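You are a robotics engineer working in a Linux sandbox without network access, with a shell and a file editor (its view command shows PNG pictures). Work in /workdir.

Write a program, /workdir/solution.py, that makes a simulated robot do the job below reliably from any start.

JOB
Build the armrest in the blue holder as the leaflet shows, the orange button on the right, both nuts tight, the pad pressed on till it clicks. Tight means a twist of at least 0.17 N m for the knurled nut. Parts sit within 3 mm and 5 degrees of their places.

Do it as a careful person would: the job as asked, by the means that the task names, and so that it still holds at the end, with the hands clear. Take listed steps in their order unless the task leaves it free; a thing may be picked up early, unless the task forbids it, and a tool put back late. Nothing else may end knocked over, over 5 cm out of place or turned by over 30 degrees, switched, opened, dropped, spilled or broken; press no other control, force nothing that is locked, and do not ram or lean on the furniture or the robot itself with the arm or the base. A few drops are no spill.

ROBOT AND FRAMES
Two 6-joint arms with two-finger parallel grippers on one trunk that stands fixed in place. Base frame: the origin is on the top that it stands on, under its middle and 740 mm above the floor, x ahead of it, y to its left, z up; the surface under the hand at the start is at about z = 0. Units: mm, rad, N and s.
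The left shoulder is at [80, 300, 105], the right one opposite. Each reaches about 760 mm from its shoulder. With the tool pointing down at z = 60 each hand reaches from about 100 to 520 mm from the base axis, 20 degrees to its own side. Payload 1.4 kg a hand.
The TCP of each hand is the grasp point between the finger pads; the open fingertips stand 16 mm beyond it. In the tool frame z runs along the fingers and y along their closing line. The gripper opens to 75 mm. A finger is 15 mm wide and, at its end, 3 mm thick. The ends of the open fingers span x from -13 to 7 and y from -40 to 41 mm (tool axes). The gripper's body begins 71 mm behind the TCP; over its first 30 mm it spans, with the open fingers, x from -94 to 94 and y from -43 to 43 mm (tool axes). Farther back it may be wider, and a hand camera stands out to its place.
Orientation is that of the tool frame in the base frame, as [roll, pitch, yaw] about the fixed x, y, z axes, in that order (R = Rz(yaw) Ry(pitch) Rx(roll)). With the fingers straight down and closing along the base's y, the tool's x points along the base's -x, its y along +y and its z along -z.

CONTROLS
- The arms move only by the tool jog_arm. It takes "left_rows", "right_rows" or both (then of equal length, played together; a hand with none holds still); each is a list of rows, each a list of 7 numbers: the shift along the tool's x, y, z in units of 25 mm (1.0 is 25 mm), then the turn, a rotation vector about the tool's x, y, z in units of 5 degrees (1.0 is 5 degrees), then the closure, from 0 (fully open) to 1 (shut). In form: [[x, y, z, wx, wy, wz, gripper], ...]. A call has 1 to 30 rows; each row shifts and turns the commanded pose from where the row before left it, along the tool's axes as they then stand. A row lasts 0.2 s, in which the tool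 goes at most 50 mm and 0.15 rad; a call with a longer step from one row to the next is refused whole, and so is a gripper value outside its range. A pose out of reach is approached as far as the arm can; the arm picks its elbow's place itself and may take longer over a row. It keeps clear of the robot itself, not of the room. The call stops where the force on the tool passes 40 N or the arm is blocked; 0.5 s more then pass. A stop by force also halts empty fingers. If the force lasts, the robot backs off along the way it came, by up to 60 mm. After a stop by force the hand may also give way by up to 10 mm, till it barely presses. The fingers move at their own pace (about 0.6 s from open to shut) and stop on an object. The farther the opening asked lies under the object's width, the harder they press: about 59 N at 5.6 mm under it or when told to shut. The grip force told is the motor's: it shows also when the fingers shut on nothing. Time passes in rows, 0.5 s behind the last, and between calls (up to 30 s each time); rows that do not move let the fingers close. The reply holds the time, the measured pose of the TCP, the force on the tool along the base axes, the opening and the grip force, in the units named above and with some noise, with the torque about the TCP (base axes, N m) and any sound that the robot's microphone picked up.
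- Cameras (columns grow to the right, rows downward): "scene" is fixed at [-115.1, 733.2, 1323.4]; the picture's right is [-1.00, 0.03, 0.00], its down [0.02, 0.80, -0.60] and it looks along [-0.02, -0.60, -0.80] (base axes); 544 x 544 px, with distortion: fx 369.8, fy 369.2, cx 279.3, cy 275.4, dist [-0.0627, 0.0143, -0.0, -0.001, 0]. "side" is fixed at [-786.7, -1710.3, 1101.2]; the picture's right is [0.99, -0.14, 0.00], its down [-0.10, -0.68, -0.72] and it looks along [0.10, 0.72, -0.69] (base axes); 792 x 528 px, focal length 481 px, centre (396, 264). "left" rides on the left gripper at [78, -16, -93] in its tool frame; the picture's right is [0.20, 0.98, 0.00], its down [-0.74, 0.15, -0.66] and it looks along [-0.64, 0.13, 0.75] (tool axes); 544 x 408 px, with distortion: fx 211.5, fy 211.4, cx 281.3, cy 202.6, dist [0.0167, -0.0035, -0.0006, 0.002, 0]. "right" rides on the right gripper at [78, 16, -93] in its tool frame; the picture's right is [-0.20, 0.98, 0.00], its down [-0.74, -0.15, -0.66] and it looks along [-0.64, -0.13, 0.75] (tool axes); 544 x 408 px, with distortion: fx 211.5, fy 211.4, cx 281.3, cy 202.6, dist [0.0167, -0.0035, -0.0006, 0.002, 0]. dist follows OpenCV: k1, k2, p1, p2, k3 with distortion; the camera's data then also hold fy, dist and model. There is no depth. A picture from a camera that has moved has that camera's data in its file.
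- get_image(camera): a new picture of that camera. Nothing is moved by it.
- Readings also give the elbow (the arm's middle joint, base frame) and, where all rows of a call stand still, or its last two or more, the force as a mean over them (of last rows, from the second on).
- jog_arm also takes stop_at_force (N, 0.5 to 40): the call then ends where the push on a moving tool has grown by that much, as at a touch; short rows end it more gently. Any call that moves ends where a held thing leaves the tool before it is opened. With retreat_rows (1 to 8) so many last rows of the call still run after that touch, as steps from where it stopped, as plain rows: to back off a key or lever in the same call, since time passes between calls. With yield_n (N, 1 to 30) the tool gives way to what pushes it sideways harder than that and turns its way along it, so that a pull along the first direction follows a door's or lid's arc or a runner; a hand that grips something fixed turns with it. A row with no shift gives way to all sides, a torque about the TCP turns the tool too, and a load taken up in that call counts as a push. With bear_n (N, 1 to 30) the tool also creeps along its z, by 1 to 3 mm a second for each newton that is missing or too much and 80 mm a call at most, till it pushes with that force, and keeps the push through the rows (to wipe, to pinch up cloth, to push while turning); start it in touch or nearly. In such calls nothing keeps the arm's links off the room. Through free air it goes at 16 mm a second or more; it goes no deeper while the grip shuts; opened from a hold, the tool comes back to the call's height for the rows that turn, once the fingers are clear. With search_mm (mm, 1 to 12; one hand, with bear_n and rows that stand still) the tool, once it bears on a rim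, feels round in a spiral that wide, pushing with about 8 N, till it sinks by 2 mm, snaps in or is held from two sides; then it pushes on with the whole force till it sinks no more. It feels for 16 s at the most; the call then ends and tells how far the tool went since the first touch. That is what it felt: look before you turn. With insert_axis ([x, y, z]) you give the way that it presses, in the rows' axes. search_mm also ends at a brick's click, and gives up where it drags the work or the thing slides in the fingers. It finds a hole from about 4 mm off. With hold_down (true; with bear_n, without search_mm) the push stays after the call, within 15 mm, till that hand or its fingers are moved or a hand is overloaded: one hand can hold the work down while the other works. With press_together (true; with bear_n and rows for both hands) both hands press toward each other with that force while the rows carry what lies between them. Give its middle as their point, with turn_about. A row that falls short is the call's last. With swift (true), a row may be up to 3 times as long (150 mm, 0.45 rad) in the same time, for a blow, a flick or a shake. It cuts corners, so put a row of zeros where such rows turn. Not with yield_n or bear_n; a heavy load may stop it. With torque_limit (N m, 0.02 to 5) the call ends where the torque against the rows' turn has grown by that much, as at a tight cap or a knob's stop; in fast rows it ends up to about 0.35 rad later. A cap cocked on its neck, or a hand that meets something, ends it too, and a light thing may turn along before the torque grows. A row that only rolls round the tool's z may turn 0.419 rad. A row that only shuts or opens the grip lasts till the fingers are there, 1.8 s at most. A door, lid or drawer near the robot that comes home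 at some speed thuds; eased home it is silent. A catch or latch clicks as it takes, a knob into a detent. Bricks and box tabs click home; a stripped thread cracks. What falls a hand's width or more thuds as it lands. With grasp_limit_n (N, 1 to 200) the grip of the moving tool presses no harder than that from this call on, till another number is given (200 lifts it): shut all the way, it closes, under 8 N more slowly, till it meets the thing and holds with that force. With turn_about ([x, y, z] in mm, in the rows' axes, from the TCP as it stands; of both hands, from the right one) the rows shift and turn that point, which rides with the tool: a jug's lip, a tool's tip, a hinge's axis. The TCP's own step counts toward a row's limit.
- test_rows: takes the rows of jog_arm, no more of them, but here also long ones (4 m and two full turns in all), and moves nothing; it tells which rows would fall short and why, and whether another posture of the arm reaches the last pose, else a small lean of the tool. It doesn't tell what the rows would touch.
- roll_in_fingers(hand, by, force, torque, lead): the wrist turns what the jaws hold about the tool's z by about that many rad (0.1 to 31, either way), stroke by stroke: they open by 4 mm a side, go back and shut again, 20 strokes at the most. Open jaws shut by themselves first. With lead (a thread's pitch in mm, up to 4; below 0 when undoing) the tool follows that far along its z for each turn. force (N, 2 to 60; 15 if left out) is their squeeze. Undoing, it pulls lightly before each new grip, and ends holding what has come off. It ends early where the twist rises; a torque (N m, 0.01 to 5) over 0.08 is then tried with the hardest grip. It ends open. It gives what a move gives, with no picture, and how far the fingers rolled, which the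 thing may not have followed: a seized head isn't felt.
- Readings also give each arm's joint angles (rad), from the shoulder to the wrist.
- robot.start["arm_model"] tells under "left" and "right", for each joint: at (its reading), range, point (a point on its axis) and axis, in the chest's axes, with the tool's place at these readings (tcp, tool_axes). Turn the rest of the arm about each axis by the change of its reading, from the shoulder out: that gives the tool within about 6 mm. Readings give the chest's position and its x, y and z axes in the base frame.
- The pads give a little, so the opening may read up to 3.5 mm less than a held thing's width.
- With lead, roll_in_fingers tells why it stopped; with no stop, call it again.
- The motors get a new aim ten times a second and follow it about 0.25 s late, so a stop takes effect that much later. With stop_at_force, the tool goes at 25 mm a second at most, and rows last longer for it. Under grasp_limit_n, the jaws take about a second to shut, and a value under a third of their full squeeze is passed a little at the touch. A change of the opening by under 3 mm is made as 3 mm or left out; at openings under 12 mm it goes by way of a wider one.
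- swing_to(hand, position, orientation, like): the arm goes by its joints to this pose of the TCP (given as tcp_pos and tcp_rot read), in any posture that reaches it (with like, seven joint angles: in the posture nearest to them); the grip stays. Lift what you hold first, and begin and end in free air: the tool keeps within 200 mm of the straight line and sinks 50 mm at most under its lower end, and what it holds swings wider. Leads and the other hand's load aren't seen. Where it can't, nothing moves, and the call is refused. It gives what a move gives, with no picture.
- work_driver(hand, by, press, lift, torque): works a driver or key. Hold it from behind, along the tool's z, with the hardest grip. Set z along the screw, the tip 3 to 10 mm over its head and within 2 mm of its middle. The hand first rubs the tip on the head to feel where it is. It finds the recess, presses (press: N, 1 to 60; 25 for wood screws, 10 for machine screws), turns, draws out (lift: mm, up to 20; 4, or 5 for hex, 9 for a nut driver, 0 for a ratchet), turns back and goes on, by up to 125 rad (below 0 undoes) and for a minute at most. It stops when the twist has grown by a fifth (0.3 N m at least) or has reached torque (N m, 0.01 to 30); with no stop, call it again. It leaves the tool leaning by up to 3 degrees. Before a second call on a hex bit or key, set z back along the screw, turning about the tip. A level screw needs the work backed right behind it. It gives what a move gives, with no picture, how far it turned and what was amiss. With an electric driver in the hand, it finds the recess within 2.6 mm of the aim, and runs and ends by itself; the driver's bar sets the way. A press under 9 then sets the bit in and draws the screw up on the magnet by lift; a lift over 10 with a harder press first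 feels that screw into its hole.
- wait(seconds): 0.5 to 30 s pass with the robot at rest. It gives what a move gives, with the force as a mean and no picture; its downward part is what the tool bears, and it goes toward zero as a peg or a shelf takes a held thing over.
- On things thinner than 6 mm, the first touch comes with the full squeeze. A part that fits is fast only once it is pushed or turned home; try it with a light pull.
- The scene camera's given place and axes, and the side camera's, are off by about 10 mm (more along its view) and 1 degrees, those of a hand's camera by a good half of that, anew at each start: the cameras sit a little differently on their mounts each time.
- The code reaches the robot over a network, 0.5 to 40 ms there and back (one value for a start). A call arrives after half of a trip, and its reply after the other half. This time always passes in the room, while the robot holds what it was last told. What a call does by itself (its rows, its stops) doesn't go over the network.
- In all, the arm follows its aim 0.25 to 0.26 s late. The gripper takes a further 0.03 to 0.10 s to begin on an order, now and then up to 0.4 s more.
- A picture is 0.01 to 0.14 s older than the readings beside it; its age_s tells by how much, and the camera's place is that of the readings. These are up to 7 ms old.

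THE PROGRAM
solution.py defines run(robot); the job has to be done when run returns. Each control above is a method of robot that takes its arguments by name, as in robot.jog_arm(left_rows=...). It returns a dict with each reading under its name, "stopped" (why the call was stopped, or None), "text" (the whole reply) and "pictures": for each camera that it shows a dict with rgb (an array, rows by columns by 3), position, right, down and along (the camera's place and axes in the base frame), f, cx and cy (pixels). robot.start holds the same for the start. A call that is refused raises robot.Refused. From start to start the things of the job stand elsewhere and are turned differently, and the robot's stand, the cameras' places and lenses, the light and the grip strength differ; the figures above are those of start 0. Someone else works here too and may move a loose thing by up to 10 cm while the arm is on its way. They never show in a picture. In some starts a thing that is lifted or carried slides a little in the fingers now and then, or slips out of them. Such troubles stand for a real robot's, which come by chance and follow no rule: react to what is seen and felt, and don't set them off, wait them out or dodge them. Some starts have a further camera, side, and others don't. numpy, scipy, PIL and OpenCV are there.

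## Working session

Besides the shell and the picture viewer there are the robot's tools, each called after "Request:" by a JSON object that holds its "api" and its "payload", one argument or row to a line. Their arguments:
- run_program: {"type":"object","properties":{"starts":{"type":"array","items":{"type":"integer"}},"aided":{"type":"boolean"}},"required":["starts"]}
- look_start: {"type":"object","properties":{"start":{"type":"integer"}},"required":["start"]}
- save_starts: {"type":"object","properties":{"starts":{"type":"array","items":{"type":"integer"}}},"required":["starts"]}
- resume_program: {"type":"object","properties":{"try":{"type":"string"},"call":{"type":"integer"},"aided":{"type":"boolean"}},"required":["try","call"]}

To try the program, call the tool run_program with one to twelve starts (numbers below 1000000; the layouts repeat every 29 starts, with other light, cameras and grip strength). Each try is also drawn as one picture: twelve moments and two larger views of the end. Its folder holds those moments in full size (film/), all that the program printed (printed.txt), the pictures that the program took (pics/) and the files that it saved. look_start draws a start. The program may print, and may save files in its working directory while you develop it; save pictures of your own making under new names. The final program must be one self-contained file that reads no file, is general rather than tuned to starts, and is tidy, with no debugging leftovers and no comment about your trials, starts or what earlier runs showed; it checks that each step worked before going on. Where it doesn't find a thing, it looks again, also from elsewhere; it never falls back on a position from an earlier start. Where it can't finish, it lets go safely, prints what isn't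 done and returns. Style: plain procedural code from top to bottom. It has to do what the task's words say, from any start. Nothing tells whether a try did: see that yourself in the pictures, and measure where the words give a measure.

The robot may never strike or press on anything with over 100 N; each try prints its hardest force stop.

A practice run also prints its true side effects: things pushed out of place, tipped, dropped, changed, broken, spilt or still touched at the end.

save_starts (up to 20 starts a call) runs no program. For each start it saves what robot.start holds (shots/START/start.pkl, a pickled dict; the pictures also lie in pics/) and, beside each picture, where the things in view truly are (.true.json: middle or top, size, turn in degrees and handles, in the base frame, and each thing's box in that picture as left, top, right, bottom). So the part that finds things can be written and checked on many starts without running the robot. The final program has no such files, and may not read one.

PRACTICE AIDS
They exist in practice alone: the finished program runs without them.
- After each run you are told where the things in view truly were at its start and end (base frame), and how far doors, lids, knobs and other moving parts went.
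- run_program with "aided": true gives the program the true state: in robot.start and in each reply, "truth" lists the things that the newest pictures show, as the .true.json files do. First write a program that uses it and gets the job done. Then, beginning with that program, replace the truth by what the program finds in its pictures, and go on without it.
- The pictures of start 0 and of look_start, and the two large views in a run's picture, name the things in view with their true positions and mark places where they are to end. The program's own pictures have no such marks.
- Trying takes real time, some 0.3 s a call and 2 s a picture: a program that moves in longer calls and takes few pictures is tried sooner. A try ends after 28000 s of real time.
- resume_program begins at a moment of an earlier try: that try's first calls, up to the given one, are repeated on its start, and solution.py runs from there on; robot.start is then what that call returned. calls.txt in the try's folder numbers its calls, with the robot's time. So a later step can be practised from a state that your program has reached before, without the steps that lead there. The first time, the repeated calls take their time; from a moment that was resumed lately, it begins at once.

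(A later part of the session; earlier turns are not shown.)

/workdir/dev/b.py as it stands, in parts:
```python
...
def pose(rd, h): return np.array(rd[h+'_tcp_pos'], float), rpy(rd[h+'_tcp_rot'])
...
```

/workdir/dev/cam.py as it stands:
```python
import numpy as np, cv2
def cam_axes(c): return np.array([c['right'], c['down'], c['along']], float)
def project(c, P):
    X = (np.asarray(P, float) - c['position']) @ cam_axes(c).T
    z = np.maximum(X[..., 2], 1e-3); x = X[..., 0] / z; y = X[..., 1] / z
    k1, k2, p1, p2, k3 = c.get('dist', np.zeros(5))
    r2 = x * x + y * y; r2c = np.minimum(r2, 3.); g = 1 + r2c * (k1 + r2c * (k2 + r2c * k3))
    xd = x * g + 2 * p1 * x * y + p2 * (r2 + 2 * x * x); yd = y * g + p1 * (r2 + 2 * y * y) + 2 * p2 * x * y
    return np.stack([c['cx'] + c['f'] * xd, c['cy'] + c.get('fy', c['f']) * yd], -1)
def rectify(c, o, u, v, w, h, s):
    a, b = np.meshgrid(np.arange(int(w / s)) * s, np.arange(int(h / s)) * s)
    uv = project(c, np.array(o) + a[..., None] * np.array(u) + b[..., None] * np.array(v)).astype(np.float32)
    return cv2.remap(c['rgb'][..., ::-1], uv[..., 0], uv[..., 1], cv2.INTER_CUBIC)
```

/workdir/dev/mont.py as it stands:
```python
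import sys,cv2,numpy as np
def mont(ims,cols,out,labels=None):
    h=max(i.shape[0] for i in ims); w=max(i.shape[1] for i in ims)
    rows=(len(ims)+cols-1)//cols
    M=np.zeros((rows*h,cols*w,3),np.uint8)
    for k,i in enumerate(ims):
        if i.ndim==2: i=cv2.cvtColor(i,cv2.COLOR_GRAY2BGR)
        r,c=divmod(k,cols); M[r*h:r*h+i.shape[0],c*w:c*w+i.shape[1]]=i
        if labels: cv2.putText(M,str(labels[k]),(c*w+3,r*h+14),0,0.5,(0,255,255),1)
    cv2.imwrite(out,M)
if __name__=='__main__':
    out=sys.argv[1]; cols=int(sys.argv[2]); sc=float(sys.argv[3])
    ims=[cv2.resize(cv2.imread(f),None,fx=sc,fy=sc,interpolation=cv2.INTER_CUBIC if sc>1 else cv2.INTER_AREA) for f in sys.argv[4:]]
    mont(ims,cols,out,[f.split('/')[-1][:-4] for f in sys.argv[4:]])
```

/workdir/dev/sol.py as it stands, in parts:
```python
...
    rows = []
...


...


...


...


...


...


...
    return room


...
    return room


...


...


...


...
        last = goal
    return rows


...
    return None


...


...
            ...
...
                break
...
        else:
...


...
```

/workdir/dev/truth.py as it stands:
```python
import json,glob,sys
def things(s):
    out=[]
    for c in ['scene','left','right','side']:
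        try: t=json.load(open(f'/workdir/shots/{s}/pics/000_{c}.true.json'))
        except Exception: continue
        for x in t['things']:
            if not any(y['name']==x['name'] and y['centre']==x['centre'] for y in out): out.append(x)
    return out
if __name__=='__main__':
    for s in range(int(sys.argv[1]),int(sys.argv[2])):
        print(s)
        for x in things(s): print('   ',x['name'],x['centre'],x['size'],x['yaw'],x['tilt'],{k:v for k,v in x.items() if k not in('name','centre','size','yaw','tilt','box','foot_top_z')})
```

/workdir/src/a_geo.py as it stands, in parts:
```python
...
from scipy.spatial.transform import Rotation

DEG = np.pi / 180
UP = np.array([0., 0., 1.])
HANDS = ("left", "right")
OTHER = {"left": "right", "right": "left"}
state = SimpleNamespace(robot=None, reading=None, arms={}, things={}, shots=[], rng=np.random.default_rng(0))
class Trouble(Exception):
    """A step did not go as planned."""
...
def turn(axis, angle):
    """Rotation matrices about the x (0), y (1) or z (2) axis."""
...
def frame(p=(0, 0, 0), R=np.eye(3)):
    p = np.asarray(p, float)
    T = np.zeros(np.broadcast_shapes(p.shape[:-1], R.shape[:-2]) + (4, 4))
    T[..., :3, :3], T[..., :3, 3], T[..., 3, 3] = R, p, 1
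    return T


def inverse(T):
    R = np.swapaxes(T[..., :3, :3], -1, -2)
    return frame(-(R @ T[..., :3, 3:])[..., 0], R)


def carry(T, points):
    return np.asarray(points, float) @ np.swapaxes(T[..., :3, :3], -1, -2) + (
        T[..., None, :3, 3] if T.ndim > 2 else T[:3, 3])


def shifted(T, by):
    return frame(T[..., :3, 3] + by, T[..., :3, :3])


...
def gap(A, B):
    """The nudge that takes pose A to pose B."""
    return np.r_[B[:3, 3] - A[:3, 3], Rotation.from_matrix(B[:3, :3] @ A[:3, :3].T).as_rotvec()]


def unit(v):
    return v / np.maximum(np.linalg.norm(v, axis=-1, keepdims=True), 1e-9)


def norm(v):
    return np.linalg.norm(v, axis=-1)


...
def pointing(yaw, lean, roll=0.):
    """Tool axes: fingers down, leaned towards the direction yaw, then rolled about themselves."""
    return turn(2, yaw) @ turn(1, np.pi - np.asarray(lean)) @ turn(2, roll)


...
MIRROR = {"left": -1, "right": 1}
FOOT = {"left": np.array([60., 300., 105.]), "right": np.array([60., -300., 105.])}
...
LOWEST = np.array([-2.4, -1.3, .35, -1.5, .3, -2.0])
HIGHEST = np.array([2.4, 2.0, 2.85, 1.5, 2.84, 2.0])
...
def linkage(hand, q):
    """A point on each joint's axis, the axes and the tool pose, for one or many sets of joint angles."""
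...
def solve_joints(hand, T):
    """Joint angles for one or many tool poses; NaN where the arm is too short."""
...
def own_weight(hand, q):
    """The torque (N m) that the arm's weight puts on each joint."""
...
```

View /workdir/view/a.png

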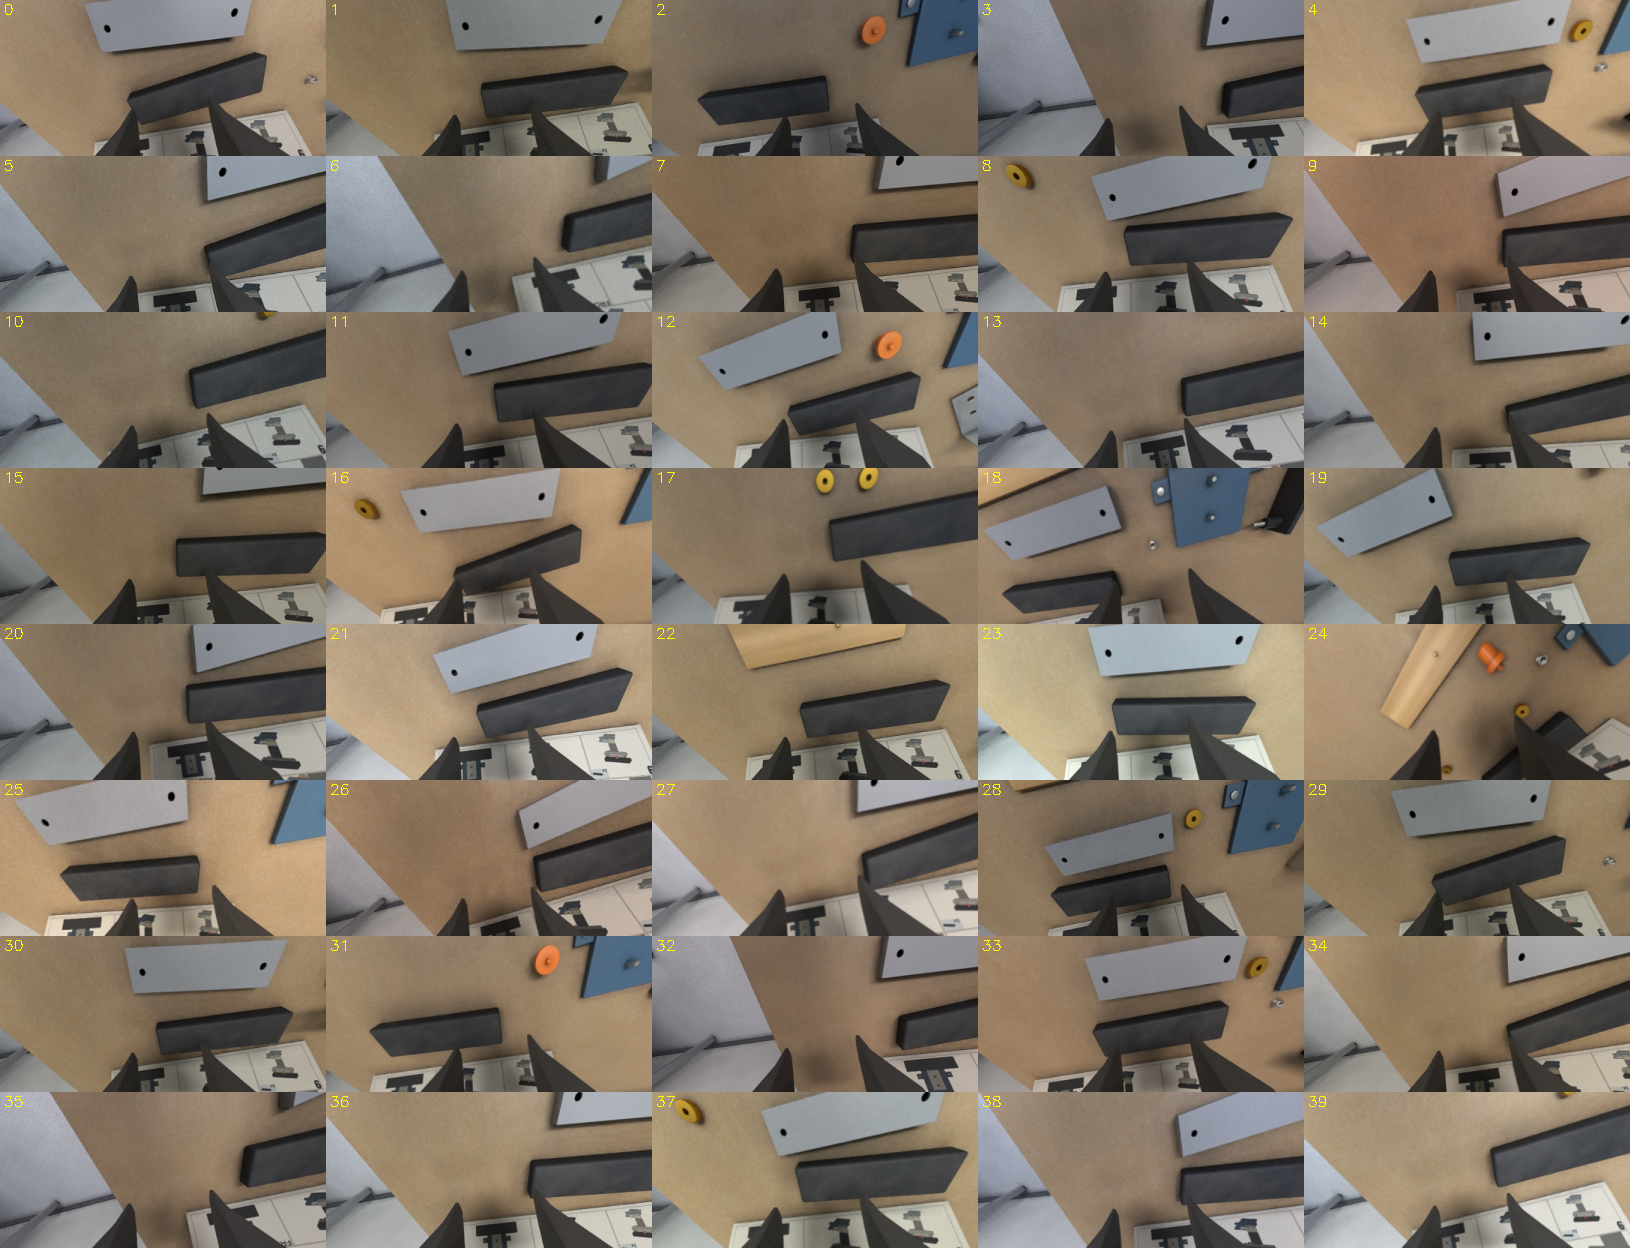

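```bash
cd /workdir; python - <<'E'
import re
s=open('src/a_geo.py').read()
s=s.replace("from scipy.spatial.transform import Rotation\n","from scipy.spatial import ConvexHull\nfrom scipy.spatial.transform import Rotation\n")
open('src/a_geo.py','w').write(s)
E
cat > src/b_shapes.py <<'E'


# ---------------------------------------------------------------- shapes

def block(x, y, z):
    """Corners of a box; a single number stands for a width that is centred on zero."""
    spans = [(-s / 2, s / 2) if np.isscalar(s) else s for s in (x, y, z)]
    return np.array(list(itertools.product(*spans)), float)


def circle(x, y, z, diameter, sides=20):
    a = np.arange(sides) * 2 * np.pi / sides
    return np.c_[x + diameter / 2 * np.cos(a), y + diameter / 2 * np.sin(a), z + 0 * a]


def peg(x, y, *levels):
    """Corners of an upright round piece, given as (height, diameter) levels."""
    return np.vstack([circle(x, y, z, diameter) for z, diameter in levels])


def oblong(x, y, z):
    return block(x, y, (z, z))[[0, 4, 6, 2]]


def facets(corners):
    """The planes of a convex piece and its edges, each with the normals of the faces on both sides."""
    hull = ConvexHull(corners)
    edges = []
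    for i, (triangle, neighbours) in enumerate(zip(hull.simplices, hull.neighbors)):
        for k, j in enumerate(neighbours):
            if i < j and hull.equations[i, :3] @ hull.equations[j, :3] < .999:
                edges.append((*corners[np.delete(triangle, k)], hull.equations[i, :3], hull.equations[j, :3]))
    return np.unique(hull.equations.round(4), axis=0), edges


def depth(pieces, points):
    """How far the points lie outside the nearest convex piece (below zero: inside)."""
    return np.min([(points @ planes[:, :3].T + planes[:, 3]).max(-1) for planes in pieces], 0)


def shape(*pieces, rims=(), spacing=5., **traits):
    """A solid of convex pieces, with points along its edges and along the rims of its holes."""
    solids, edges = zip(*map(facets, pieces))
    edges = sum(edges, [])
    for rim, side in rims:
        edges += [(a, b, side, side) for a, b in zip(rim, np.roll(rim, 1, 0))]
    rows = []
    for a, b, n1, n2 in edges:
        count = max(1, round(norm(b - a) / spacing))
        rows += [(a + (b - a) * (i + .5) / count, unit(b - a), n1, n2, np.full(3, norm(b - a) / count))
                 for i in range(count)]
    at, along, n1, n2, length = np.array(rows).transpose(1, 0, 2)
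    on_rim = (n1 == n2).all(1)
    angles = (np.arange(8)[:, None, None] + .5) * np.pi / 4
    buried = (depth(solids, at + .4 * (np.cos(angles) * n1 + np.sin(angles) * np.cross(along, n1))) < 0).sum(0)
    sharp = on_rim | ((n1 * n2).sum(1) < .82)
    keep = on_rim | np.where(sharp, (buried != 4) & (buried < 8), buried <= 4)
    corners = np.vstack(pieces)
    middle = (corners.min(0) + corners.max(0)) / 2
    return SimpleNamespace(pieces=solids, corners=corners, middle=middle, reach=norm(corners - middle).max(),
                           at=at[keep], along=along[keep], n1=n1[keep], n2=n2[keep], sharp=sharp[keep],
                           length=length[keep, 0], **traits)
E
cat > src/c_parts.py <<'E'


STUD_X, BUTTON_X = 76., 48.
SHAPES = {
    "holder": shape(block((-25, 135), 95, (0, 12)), block((-20, -5), 82, (12, 36)), block((-5, 30), (26, 41), (12, 36)),
                    block((-5, 30), (-41, -26), (12, 36)), peg(62, 0, (12, 7), (28, 7)), peg(102, 0, (12, 7), (28, 7))),
    "bracket": shape(block((-4, 119), 50, (0, 5)), block(8, 50, (5, 47)), block(8, 40, (47, 165))),
    "sleeve": shape(block(54, 24, (0, 40))),
    "column": shape(block(56, 24, (0, 95)), block(176, 40, (95, 100)), peg(75, 0, (100, 13), (120, 13)), peg(-75, 0, (100, 13), (120, 13)),
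                    peg(75, 0, (120, 6), (135, 6)), peg(-75, 0, (120, 6), (135, 6))),
    "button": shape(peg(0, 0, (0, 28), (37, 28))),
    "spring": shape(peg(0, 0, (0, 11), (12, 11))),
    "cover": shape(block(183, 47, (0, 26))),
    "nut": shape(peg(0, 0, (0, 23), (11, 23))),
    "pad": shape(block(215, 58, (0, 31))),
    "stand": shape(block(120, 70, (0, 12)), block(40, 8, (12, 32))),
    "board": shape(block(210, 50, (0, 8))),
    "leaflet": shape(block(420, 193, (0, 265))),
}
E
cat > src/d_arm.py <<'E'


# ---------------------------------------------------------------- the robot's own body

FULL_OPENING = 75.
FINGER_LEVELS = ((16, -5, 3), (0, -21, 6), (-8, -29, 10), (-20, -40, 16), (-38, -62, 22), (-50, -92, 25))
FINGER = np.array([(x, y, z) for z, back, thick in FINGER_LEVELS for x in (back, 7.5) for y in (0, thick)], float)
FINGER_BALLS = np.array([(x, thick / 2, z - thick / 2 * (z > 10), thick / 2)
                         for z, back, thick in FINGER_LEVELS + ((8, -13, 4.5),)
                         for x in np.linspace(back + thick / 2, 7.5 - thick / 2, 3 + (z < -30))])
BODY_BALLS = np.array([(x, y, -72, 18) for x in (-80, -57, -33, -10) for y in (-32, -11, 11, 32)]
                      + [(-44, 0, z, 38) for z in (-110, -140, -170)]
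                      + [(x, 0, -122 + x / 6, 14) for x in (0, 22, 44, 66)], float)
LINK_RADII = (52., 46., 42.)
FIXTURES = [np.array([[*FOOT[hand][:2], z, 62] for z in (0, 50, 100)]) for hand in HANDS] + [
    np.array([[0, 0, z, 60 if z == 0 else 32] for z in range(0, 900, 40)], float)]


def hand_balls(hand, opening):
    """Spheres (x, y, z, radius in tool axes) that stand for the gripper and its camera."""
    finger = FINGER_BALLS + (0, opening / 2, 0, 0)
    return np.vstack([finger, finger * (1, -1, 1, 1), BODY_BALLS, (86, 18 * MIRROR[hand], -104, 22)])


def arm_balls(hand, q, opening):
    """Centres and radii of the spheres that stand for a whole arm, for one or many sets of joint angles."""
    points, _, T = linkage(hand, q)
    balls, share = hand_balls(hand, opening), np.linspace(0, 1, 7)[1:, None]
    links = [points[..., None, i, :] * (1 - part) + points[..., None, i + 1, :] * part
             for i, part in ((1, share), (2, share), (3, share[2::3]))]
    return (np.concatenate([carry(T, balls[:, :3])] + links, -2),
            np.r_[balls[:, 3], np.repeat(LINK_RADII, (6, 6, 2))])


def room_to(things, centres, radii):
    """The least distance between each set of spheres and the things."""
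    room = np.full(centres.shape[:-1], 99.)
    radii = np.broadcast_to(radii, room.shape)
    for thing in things:
        local = carry(inverse(thing.pose), centres)
        near = norm(local - thing.shape.middle) < thing.shape.reach + radii + 40
        if near.any():
            room[near] = np.minimum(room[near], depth(thing.shape.pieces, local[near]) - radii[near])
    return room.min(-1)


def room_between(centres, radii, balls):
    """The least distance between each set of spheres and some fixed spheres."""
    squares = (centres ** 2).sum(-1)[..., None] - 2 * centres @ balls[:, :3].T + (balls[:, :3] ** 2).sum(-1)
    return (np.sqrt(np.maximum(squares, 0)) - balls[:, 3] - radii[:, None]).min((-1, -2))


def standing(*but):
    """The things that have been found and that no hand holds."""
    return [thing for thing in state.things.values() if thing.hand is None and not any(thing is b for b in but)]


def robot_room(hand, centres, radii, other_arm=True):
    """The distance of an arm's spheres from the mast, the arms' feet and the other arm."""
    other = state.arms[OTHER[hand]]
    room = np.minimum(room_between(centres, radii, np.vstack([FIXTURES[2], FIXTURES[HANDS.index(other.hand)]])),
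                      room_between(centres[..., :-14, :], radii[:-14], FIXTURES[HANDS.index(hand)]))
    if other_arm:
        balls = np.column_stack(arm_balls(other.hand, other.q, other.opening))
        room = np.minimum(room, room_between(centres[..., 1::3, :], radii[1::3] + 10, balls[1::3]) - 15)
    return room


def travel_room(hand, q):
    """The free room round the arm, and round what it holds, at each set of joint angles."""
    arm = state.arms[hand]
    centres, radii = arm_balls(hand, q, arm.opening)
    others = standing()
    room = np.minimum(room_to(others, centres, radii), (centres[..., 2] - radii).min(-1))
    room = np.minimum(room, robot_room(hand, centres, radii))
    if arm.load:
        outline = carry(linkage(hand, q)[2] @ arm.load.pose, arm.load.shape.outline)
        other = state.arms[OTHER[hand]]
        balls = np.vstack(FIXTURES + [np.column_stack(arm_balls(other.hand, other.q, other.opening))[1::2]])
        room = np.min([room, room_to(others, outline, 0.), outline[..., 2].min(-1),
                       room_between(outline, np.full(outline.shape[-2], 5.), balls)], 0)
    return room


# ---------------------------------------------------------------- calibration model

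OFFSET, SAG, SLACK, MOUNT = slice(0, 6), slice(6, 12), slice(12, 18), slice(18, 24)
USUAL_ERRORS = np.r_[np.zeros(6), 0, .0014, .006, 0, .016, 0, -.003, -.0012, -.0006, -.001, -.0018, -.0007, np.zeros(6)]
ERROR_SPREAD = np.r_[np.full(6, .04), 1e-5, .003, .005, .006, .008, 1e-5, np.full(6, .0007), np.full(3, 4.), np.full(3, .008)]


def true_angles(hand, motors, way):
    """Where the links are when the motors read so and last went that way."""
    errors = state.arms[hand].errors
    return motors + errors[OFFSET] + errors[SAG] * own_weight(hand, motors) + errors[SLACK] * way


def motor_angles(hand, q, way=0.):
    motors = q - state.arms[hand].errors[OFFSET]
    return motors + q - true_angles(hand, motors, way)


def joint_margin(hand, q):
    """How far the motors stay from their limits (below zero: out of reach)."""
    motors = q - state.arms[hand].errors[OFFSET]
    return np.nan_to_num(np.minimum(motors - LOWEST, HIGHEST - motors).min(-1), nan=-1)


def note(reading):
    """Takes over a reply's readings."""
    state.reading = reading
    for hand, arm in state.arms.items():
        read = frame(reading[hand + "_tcp_pos"], Rotation.from_euler("xyz", reading[hand + "_tcp_rot"]).as_matrix())
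        motors = solve_joints(hand, read)
        arm.way = np.clip(arm.way + (motors - arm.motors) / .004, -1, 1)
        arm.motors, arm.read, arm.opening = motors, read, reading[hand + "_width"]
        arm.q = true_angles(hand, motors, arm.way)
        arm.pose = linkage(hand, arm.q)[2]
    return reading


def connect(robot):
    state.robot = robot
    for hand in HANDS:
        state.arms[hand] = SimpleNamespace(hand=hand, errors=USUAL_ERRORS.copy(), motors=np.zeros(6), way=np.zeros(6),
                                           closure=0., load=None)
    note(robot.start)
    for arm in state.arms.values():
        arm.command, arm.way = arm.read, np.zeros(6)


# ---------------------------------------------------------------- moving

def rows_for(hand, waypoints, pace=1.):
    """Rows that lead the commanded pose along straight lines in joint space through the motor angles."""
    arm = state.arms[hand]
    last, rows = solve_joints(hand, arm.command), []
    for goal in waypoints:
        poses = linkage(hand, np.linspace(last, goal, 9))[2]
        steps = np.array([gap(a, b) for a, b in zip(poses, poses[1:])])
        count = int(8 * max(norm(steps[:, :3]).max() / 42, norm(steps[:, 3:]).max() / .13) / pace) + 1
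        for T in linkage(hand, np.linspace(last, goal, count + 1)[1:])[2]:
            step = inverse(arm.command) @ T
            shift, spin = step[:3, 3].round(1), Rotation.from_matrix(step[:3, :3]).as_rotvec().round(4)
            arm.command = arm.command @ frame(shift, Rotation.from_rotvec(spin).as_matrix())
            rows.append([*shift / 25, *spin / (5 * DEG), arm.closure])
        last = goal
    return rows


def play(hand, rows, **options):
    """Sends the rows; returns why they were stopped, if they were."""
    for first in range(0, len(rows), 30):
        reply = note(state.robot.jog_arm(**{hand + "_rows": rows[first:first + 30]}, **options))
        if reply["stopped"]:
            state.arms[hand].command = state.arms[hand].read
            return reply["stopped"]
    return None


def still(hand, count):
    return [[0.] * 6 + [state.arms[hand].closure]] * count


def leg_is_free(hand, a, b, wanted):
    """Whether the straight line in joint space keeps the wanted room, or at least what its ends have."""
    count = int(abs(b - a).max() / .03) + 3
    room = travel_room(hand, np.linspace(a, b, count))
    away = np.linspace(0, abs(b - a).max(), count) * 40
    return (room >= np.minimum(wanted, np.minimum(room[0] - 1 + away, room[-1] - 1 + away[::-1]))).all()


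def route(hand, goal, wanted=22.):
    """Waypoints in joint space from the arm's place to the goal, clear of everything that is known."""
    start = state.arms[hand].q
    if leg_is_free(hand, start, goal, wanted):
        return [goal]
    ends = linkage(hand, np.array([start, goal]))[2]
    raised = [solve_joints(hand, shifted(T, UP * rise)) for T in ends for rise in (40, 90, 160)]
    tilted = [q - (0, back, 0, up, 0, 0) for q in (start, goal) for back, up in ((.15, 0), (.35, .1), (.6, .2))]
    spread = state.rng.normal(size=(160, 6)) * (.4, .35, .35, .35, .35, .5) - (0, .35, .1, .1, 0, 0)
    between = start + (goal - start) * state.rng.random((160, 1)) + spread * np.linspace(.3, 1.5, 160)[:, None]
    nodes = np.vstack([raised, tilted, between])
    nodes = nodes[joint_margin(hand, nodes) > .02]
    nodes = np.vstack([start, goal, nodes[travel_room(hand, nodes) > wanted][:70]])
    lengths = norm((nodes[:, None] - nodes) * (1.5, 1.5, 1.2, .8, .8, .5)) + .1
    checked = set()
    for _ in range(250):
        costs, before = dijkstra(lengths, indices=0, return_predecessors=True)
        if not np.isfinite(costs[1]):
            break
        path = [1]
        while path[0]:
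            path.insert(0, before[path[0]])
        for i, j in zip(path, path[1:]):
            if (i, j) not in checked and not leg_is_free(hand, nodes[i], nodes[j], wanted):
                lengths[i, j] = lengths[j, i] = np.inf
                break
            checked.add((i, j))
        else:
            return list(nodes[path[1:]])
    if wanted > 10:
        return route(hand, goal, wanted / 2)
    raise Trouble(f"no free way for the {hand} arm")


def travel(hand, q):
    """Moves the arm through free air to these joint angles."""
    pace = .6 if state.arms[hand].load else 1.
    rows = rows_for(hand, [motor_angles(hand, waypoint) for waypoint in route(hand, q)], pace)
    if play(hand, rows + still(hand, 1)):
        raise Trouble(f"the {hand} arm was stopped on its way")
E
sed -i 's/^from scipy.spatial import ConvexHull/from scipy.sparse.csgraph import dijkstra\nfrom scipy.spatial import ConvexHull/' src/a_geo.py
python - <<'E'
s=open('/workdir/src/b_shapes.py').read()
s=s.replace("""    return SimpleNamespace(pieces=solids, corners=corners, middle=middle, reach=norm(corners - middle).max(),
""","""    outline = np.vstack([corners, at[keep]])
    outline = outline[np.unique((outline / 12).round(), axis=0, return_index=True)[1]]
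    return SimpleNamespace(pieces=solids, corners=corners, middle=middle, reach=norm(corners - middle).max(), outline=outline,
""")
open('/workdir/src/b_shapes.py','w').write(s)
E
cat > dev/build.py <<'E'
"""build.py [extra dev files...]: concatenates src/*.py (+ dev files) into solution.py and dev/sol.py"""
import sys,glob,os
os.chdir('/workdir')
src=''.join(open(f).read() for f in sorted(glob.glob('src/*.py')))
open('dev/sol.py','w').write(src)
if len(sys.argv)>1:
    extra=''.join('\n\n'+open('dev/'+f).read() for f in sys.argv[1:] if f!='final')
    open('solution.py','w').write(src+extra)
E
python dev/build.py; cd dev; python -c "
import time;t=time.time()
from sol import *
print(time.time()-t)
for k,s in SHAPES.items(): print(k,len(s.at),s.sharp.sum(),len(s.outline),[len(p) for p in s.pieces])"
```

```text
0.6149115562438965
holder 584 464 139 [6, 6, 6, 6, 22, 22]
bracket 300 300 59 [6, 6, 6]
sleeve 96 96 32 [6]
column 756 476 112 [6, 6, 22, 22, 22, 22]
button 180 40 32 [22]
spring 80 40 2 [22]
cover 204 204 84 [6]
nut 80 40 16 [22]
pad 244 244 96 [6]
stand 216 216 76 [6, 6]
board 216 216 88 [6]
leaflet 704 704 292 [6]
```

```bash
cd /workdir; cat > dev/lib.py <<'E'
import pickle, time
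LOG = []
ERR0 = {'left': [.0366, .0066, -.0671, -.0219, .008, -.0195, 0, .0013, .0086, -.0038, .0123, 0, -.003, -.0012, -.0006, -.0015, -.0017, -.0003, -5.64, -.26, -6.55, .0019, -.0001, .0022],
        'right': [-.0441, -.0031, -.0101, .0416, -.0358, -.0056, 0, .0015, .0033, .0038, .0195, 0, -.003, -.0011, -.0006, -.0007, -.0018, -.001, -4.53, -2.17, 2.5, -.0038, -.0051, .0014]}
NAMES = {'arm bracket': 'bracket', 'guide sleeve': 'sleeve', 'arm column': 'column', 'height button': 'button', 'button spring': 'spring', 'head cover': 'cover',
         'knurled nut': 'nut', 'arm pad': 'pad', 'column stand': 'stand', 'fittings board': 'board', 'leaflet': 'leaflet'}
np.set_printoptions(precision=2, suppress=True, linewidth=170)
def truth_things(truth):
    out = {}
    if isinstance(truth, dict): truth = truth['things']
    for t in truth:
        k = NAMES[t['name']]; sh = SHAPES[k]
        R = turn(2, (t['yaw'] + (90 if k == 'bracket' else 0)) * DEG)
        name = k if k != 'nut' or 'nut' not in out else 'nut2'
        out[name] = SimpleNamespace(name=name, shape=sh, pose=frame(np.array(t['centre']) - R @ sh.middle, R), hand=None)
    return out
def dump(): pickle.dump(LOG, open('log.pkl', 'wb'))
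E
cat > dev/x_close.py <<'E'
def snap(hand, what):
    r = state.robot.get_image(camera=hand)
    LOG.append(dict(kind='pic', c=hand, what=what, pic=r['pictures'][hand], rd=state.reading, way={h: a.way.copy() for h, a in state.arms.items()}))
def views(hand, target, d, n=4000):
    r = state.rng
    az = np.arctan2(*(target - FOOT[hand])[1::-1])
    R = pointing(az + r.uniform(-1.5, 1.5, n), r.uniform(-15, 90, n) * DEG, r.uniform(-1.9, 1.9, n))
    v = np.array([78, 16 * MIRROR[hand], -93]) + d * np.array([-np.sin(.33), -.06 * MIRROR[hand], np.cos(.33)])
    T = frame(target - R @ v, R); q = solve_joints(hand, T)
    ok = joint_margin(hand, q) > .05; T, q = T[ok], q[ok]
    if not len(q): return q, q
    ok = travel_room(hand, q) > 20; T, q = T[ok], q[ok]
    return q, unit(carry(T, [[78, 16 * MIRROR[hand], -93]])[:, 0] - target)
def run(robot):
    connect(robot)
    for h in HANDS: state.arms[h].errors = np.array(ERR0[h])
    note(robot.start)
    print(robot.start['truth'])
    state.things = truth_things(robot.start['truth'])
    state.things['holder'] = SimpleNamespace(name='holder', shape=SHAPES['holder'], pose=frame((274, -10, 0), turn(2, -2 * DEG)), hand=None)
    state.things['leaflet'].pose[0, 3] += 10
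    park = np.array([-.9, -.4, 1.3, 1.2, 1.57, 0])
    for h in HANDS:
        a = state.arms[h]
        play(h, rows_for(h, [a.motors - (0, .35, 0, 0, 0, 0)]))
    try:
        for h in HANDS: travel(h, park)
        for h in HANDS:
            for name, th in state.things.items():
                if name in ('leaflet', 'nut2'): continue
                c = carry(th.pose, th.shape.middle)
                if c[1] * MIRROR[h] > 120: continue
                big = th.shape.reach > 60
                q, d = views(h, c, 175 if big else 135)
                if len(q) < 5: q, d = views(h, c, 210 if big else 170)
                print(h, name, len(q))
                if not len(q): continue
                pick = [np.argmax(d[:, 2])]
                for k in range(5 if name not in ('stand', 'board') else 2): pick.append(np.argmax(norm(d[:, None] - d[pick]).min(1)))
                pick = sorted(pick, key=lambda i: q[i, 5])
                for i in pick:
                    t0 = time.time()
                    try: travel(h, q[i])
                    except Trouble as e: print(e); continue
                    snap(h, name)
            travel(h, park)
            a = state.arms[h]
            print('drift', gap(a.command, a.read))
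            for k in range(2):
                r = robot.swing_to(hand=h, position=list(a.command[:3, 3]), orientation=list(Rotation.from_matrix(a.command[:3, :3]).as_euler('xyz')))
                note(r); print('swing', r['t'], gap(a.command, a.read), r['text'][:100])
    finally: dump()
E
python dev/build.py lib.py x_close.py
```

```text
(no output)
```

Request:
{"api": "run_program", "payload": {
  "starts": [0],
  "aided": true
}}

```text
start 0: the program ran to its end; ended at 336 s after 186 calls; force stops 0; side effects: none; picture: runs/011_start0/film.png
truly, at the start (base frame, mm): arm bracket middle [119.0, 5.0, 83.0], turned 143.0 degrees; guide sleeve middle [244.0, 309.0, 20.0], turned -43.0 degrees; arm column middle [459.0, 91.0, 68.0], turned 111.0 degrees; height button middle [197.0, -182.0, 19.0], turned 134.0 degrees; button spring middle [463.0, -51.0, 6.0], turned -73.0 degrees; head cover middle [330.0, -275.0, 13.0], turned -97.0 degrees; knurled nut middle [79.0, -160.0, 6.0], turned -83.0 degrees; knurled nut middle [168.0, -373.0, 6.0], turned 104.0 degrees; arm pad middle [432.0, -257.0, 16.0], turned -85.0 degrees; column stand middle [366.0, 300.0, 16.0], turned -90.0 degrees; fittings board middle [256.0, -230.0, 6.0], turned -90.0 degrees; leaflet middle [612.0, -284.0, 133.0], turned -92.0 degrees
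truly, at the end (base frame, mm): arm bracket middle [119.0, 5.0, 83.0], turned 143.0 degrees; guide sleeve middle [244.0, 309.0, 20.0], turned -43.0 degrees; arm column middle [459.0, 91.0, 68.0], turned 111.0 degrees; height button middle [197.0, -182.0, 19.0], turned 134.0 degrees; button spring middle [463.0, -51.0, 6.0], turned -73.0 degrees; head cover middle [330.0, -275.0, 13.0], turned -97.0 degrees; knurled nut middle [79.0, -160.0, 6.0], turned -83.0 degrees; knurled nut middle [168.0, -373.0, 6.0], turned 104.0 degrees; arm pad middle [432.0, -257.0, 16.0], turned -85.0 degrees
43.0, 'tilt': 0, 'foot_top_z': [0.0, 165.0]}, {'name': 'guide sleeve', 'centre': [244.0, 309.0, 20.0], 'size': [54.0, 24.0, 40.0], 'yaw': -43.0, 'tilt': 0, 'foot_top_z': [0.0, 40.0]}, {'name': 'arm column', 'centre': [459.0, 91.0, 68.0], 'size': [176.0, 40.0, 135.0], 'yaw': 111.0, 'tilt': 0, 'foot_top_z': [0.0, 135.0]}, {'name': 'height button', 'centre': [197.0, -182.0, 19.0], 'size': [28.0, 28.0, 37.0], 'yaw': 134.0, 'tilt': 0, 'foot_top_z': [0.0, 37.0]}, {'name': 'button spring', 'centre': [463.0, -51.0, 6.0], 'size': [11.0, 11.0, 12.0], 'yaw': -73.0, 'tilt': 0, 'foot_top_z': [0.0, 12.0]}, {'name': 'head cover', 'centre': [330.0, -275.0, 13.0], 'size': [183.0, 47.0, 26.0], 'yaw': -97.0, 'tilt': 0, 'foot_top_z': [0.0, 26.0]}, {'name': 'knurled nut', 'centre': [79.0, -160.0, 6.0], 'size': [23.0, 23.0, 11.0], 'yaw': -83.0, 'tilt': 0, 'foot_top_z': [0.0, 11.0]}, {'name': 'knurled nut', 'centre': [168.0, -373.0, 6.0], 'size': [23.0, 23.0, 11.0], 'yaw': 104.0, 'tilt': 0, 'foot_top_z': [0.0, 11.0]}, {'name': 'arm pad', 'centre': [432.0, -257.0, 16.0], 'size': [215.0, 58.0, 31.0], 'yaw': -85.0, 'tilt': 0, 'foot_top_z': [0.0, 31.0]}, {'name': 'column stand', 'centre': [366.0, 300.0, 16.0],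 'size': [120.0, 70.0, 32.0], 'yaw': -90.0, 'tilt': 0, 'foot_top_z': [0.0, 32.0]}, {'name': 'fittings board', 'centre': [256.0, -230.0, 6.0], 'size': [210.0, 50.0, 12.0], 'yaw': -90.0, 'tilt': 0, 'foot_top_z': [0.0, 12.0]}, {'name': 'leaflet', 'centre': [612.0, -284.0, 133.0], 'size': [420.0, 193.0, 265.0], 'yaw': -92.0, 'tilt': 0, 'foot_top_z': [0.0, 265.0]}]
left bracket 61
left sleeve 466
left column 525
left spring 88
left stand 1661
left holder 942
drift [ 0.44  1.99 -1.54 -0.   -0.    0.02]
swing 144.3 [ 0.84  1.69 -1.64 -0.   -0.    0.01] t: 144.3
left_tcp_pos: [211.6, 502.8, 374.3]
left_tcp_rot: [-3.098, 0.995, -2.159]
left_ft_force: [-
swing 145.0 [ 0.84  1.69 -1.64 -0.   -0.    0.01] t: 145.0
left_tcp_pos: [211.6, 502.8, 374.3]
left_tcp_rot: [-3.1, 0.995, -2.159]
left_ft_force: [-0.
right bracket 445
right column 390
right button 1110
right spring 6
right cover 1817
right nut 263
right pad 733
right board 1533
right holder 1344
drift [ 1.82  0.79 -6.09  0.01  0.01 -0.02]
swing 335.7 [ 0.02 -0.61 -4.69  0.01  0.01 -0.01] t: 335.7
left_tcp_pos: [211.2, 501.6, 377.5]
left_tcp_rot: [-3.101, 1.0, -2.166]
left_ft_force: [-0.
swing 336.4 [ 0.82 -0.11 -4.59  0.01  0.01 -0.01] t: 336.4
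left_tcp_pos: [211.2, 501.6, 377.5]
left_tcp_rot: [-3.101, 1.0, -2.166]
left_ft_force: [-0.
```

```bash
cd /workdir/dev; cat > showclose.py <<'E'
import sys
from sol import *
exec(open('lib.py').read())
from mont import mont
from cam import project as pj
from truth import things
L=pickle.load(open('../runs/011_start0/log.pkl','rb'))
th=truth_things(things(0))
th['holder'] = SimpleNamespace(name='holder', shape=SHAPES['holder'], pose=frame((274, -10, 0), turn(2, -2 * DEG)), hand=None)
ims=[];lab=[]
for i,x in enumerate(L):
    if x['what'] not in sys.argv[4:]: continue
    w,h,s=int(sys.argv[1]),int(sys.argv[2]),float(sys.argv[3])
    im=x['pic']['rgb'][::-1,::-1,::-1]
    im=(255*(im/255.)**.7).astype(np.uint8)
    c=(544-281-0,408-115)
    im=cv2.getRectSubPix(im,(w,h),(c[0],min(c[1],408-h/2)))
    ims.append(cv2.resize(im,None,fx=s,fy=s,interpolation=cv2.INTER_CUBIC));lab.append(i)
mont(ims,int(1900//ims[0].shape[1]),'../view/a.png',lab)
E
python showclose.py 310 220 2 column
```

```text
(no output)
```

View /workdir/view/a.png

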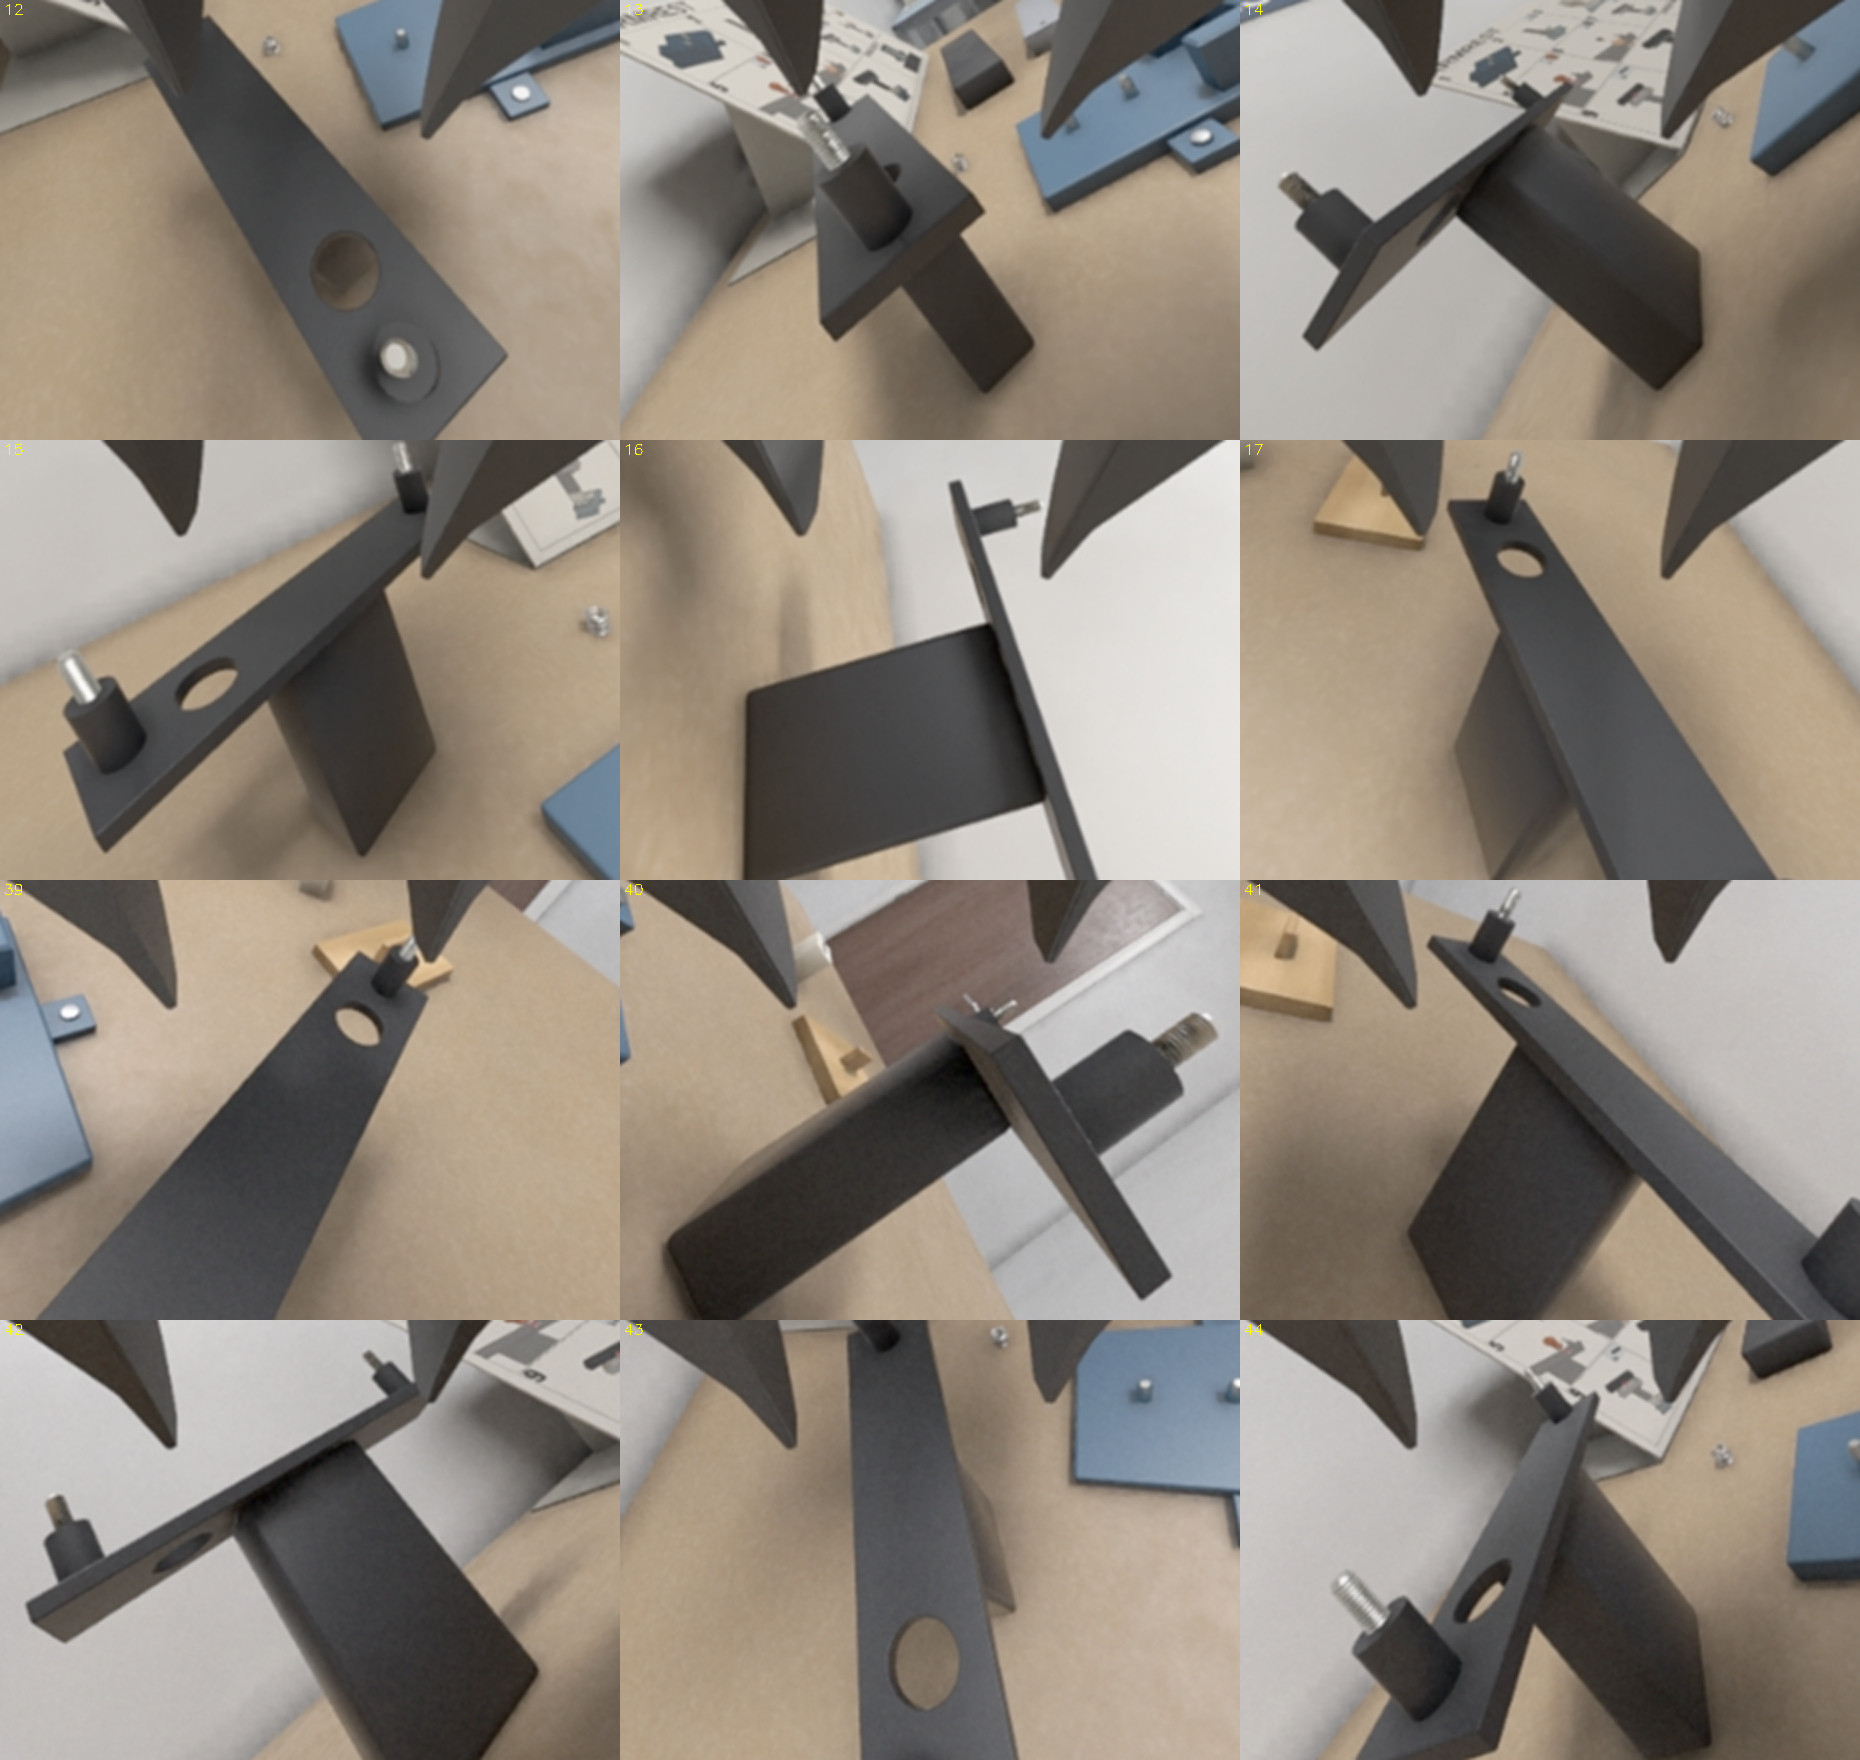

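```bash
cd /workdir/dev; python showclose.py 310 240 1.5 holder bracket; python - <<'E'
import cv2
im=cv2.imread('../view/a.png');print(im.shape)
E
```

```text
(2160, 1860, 3)
```

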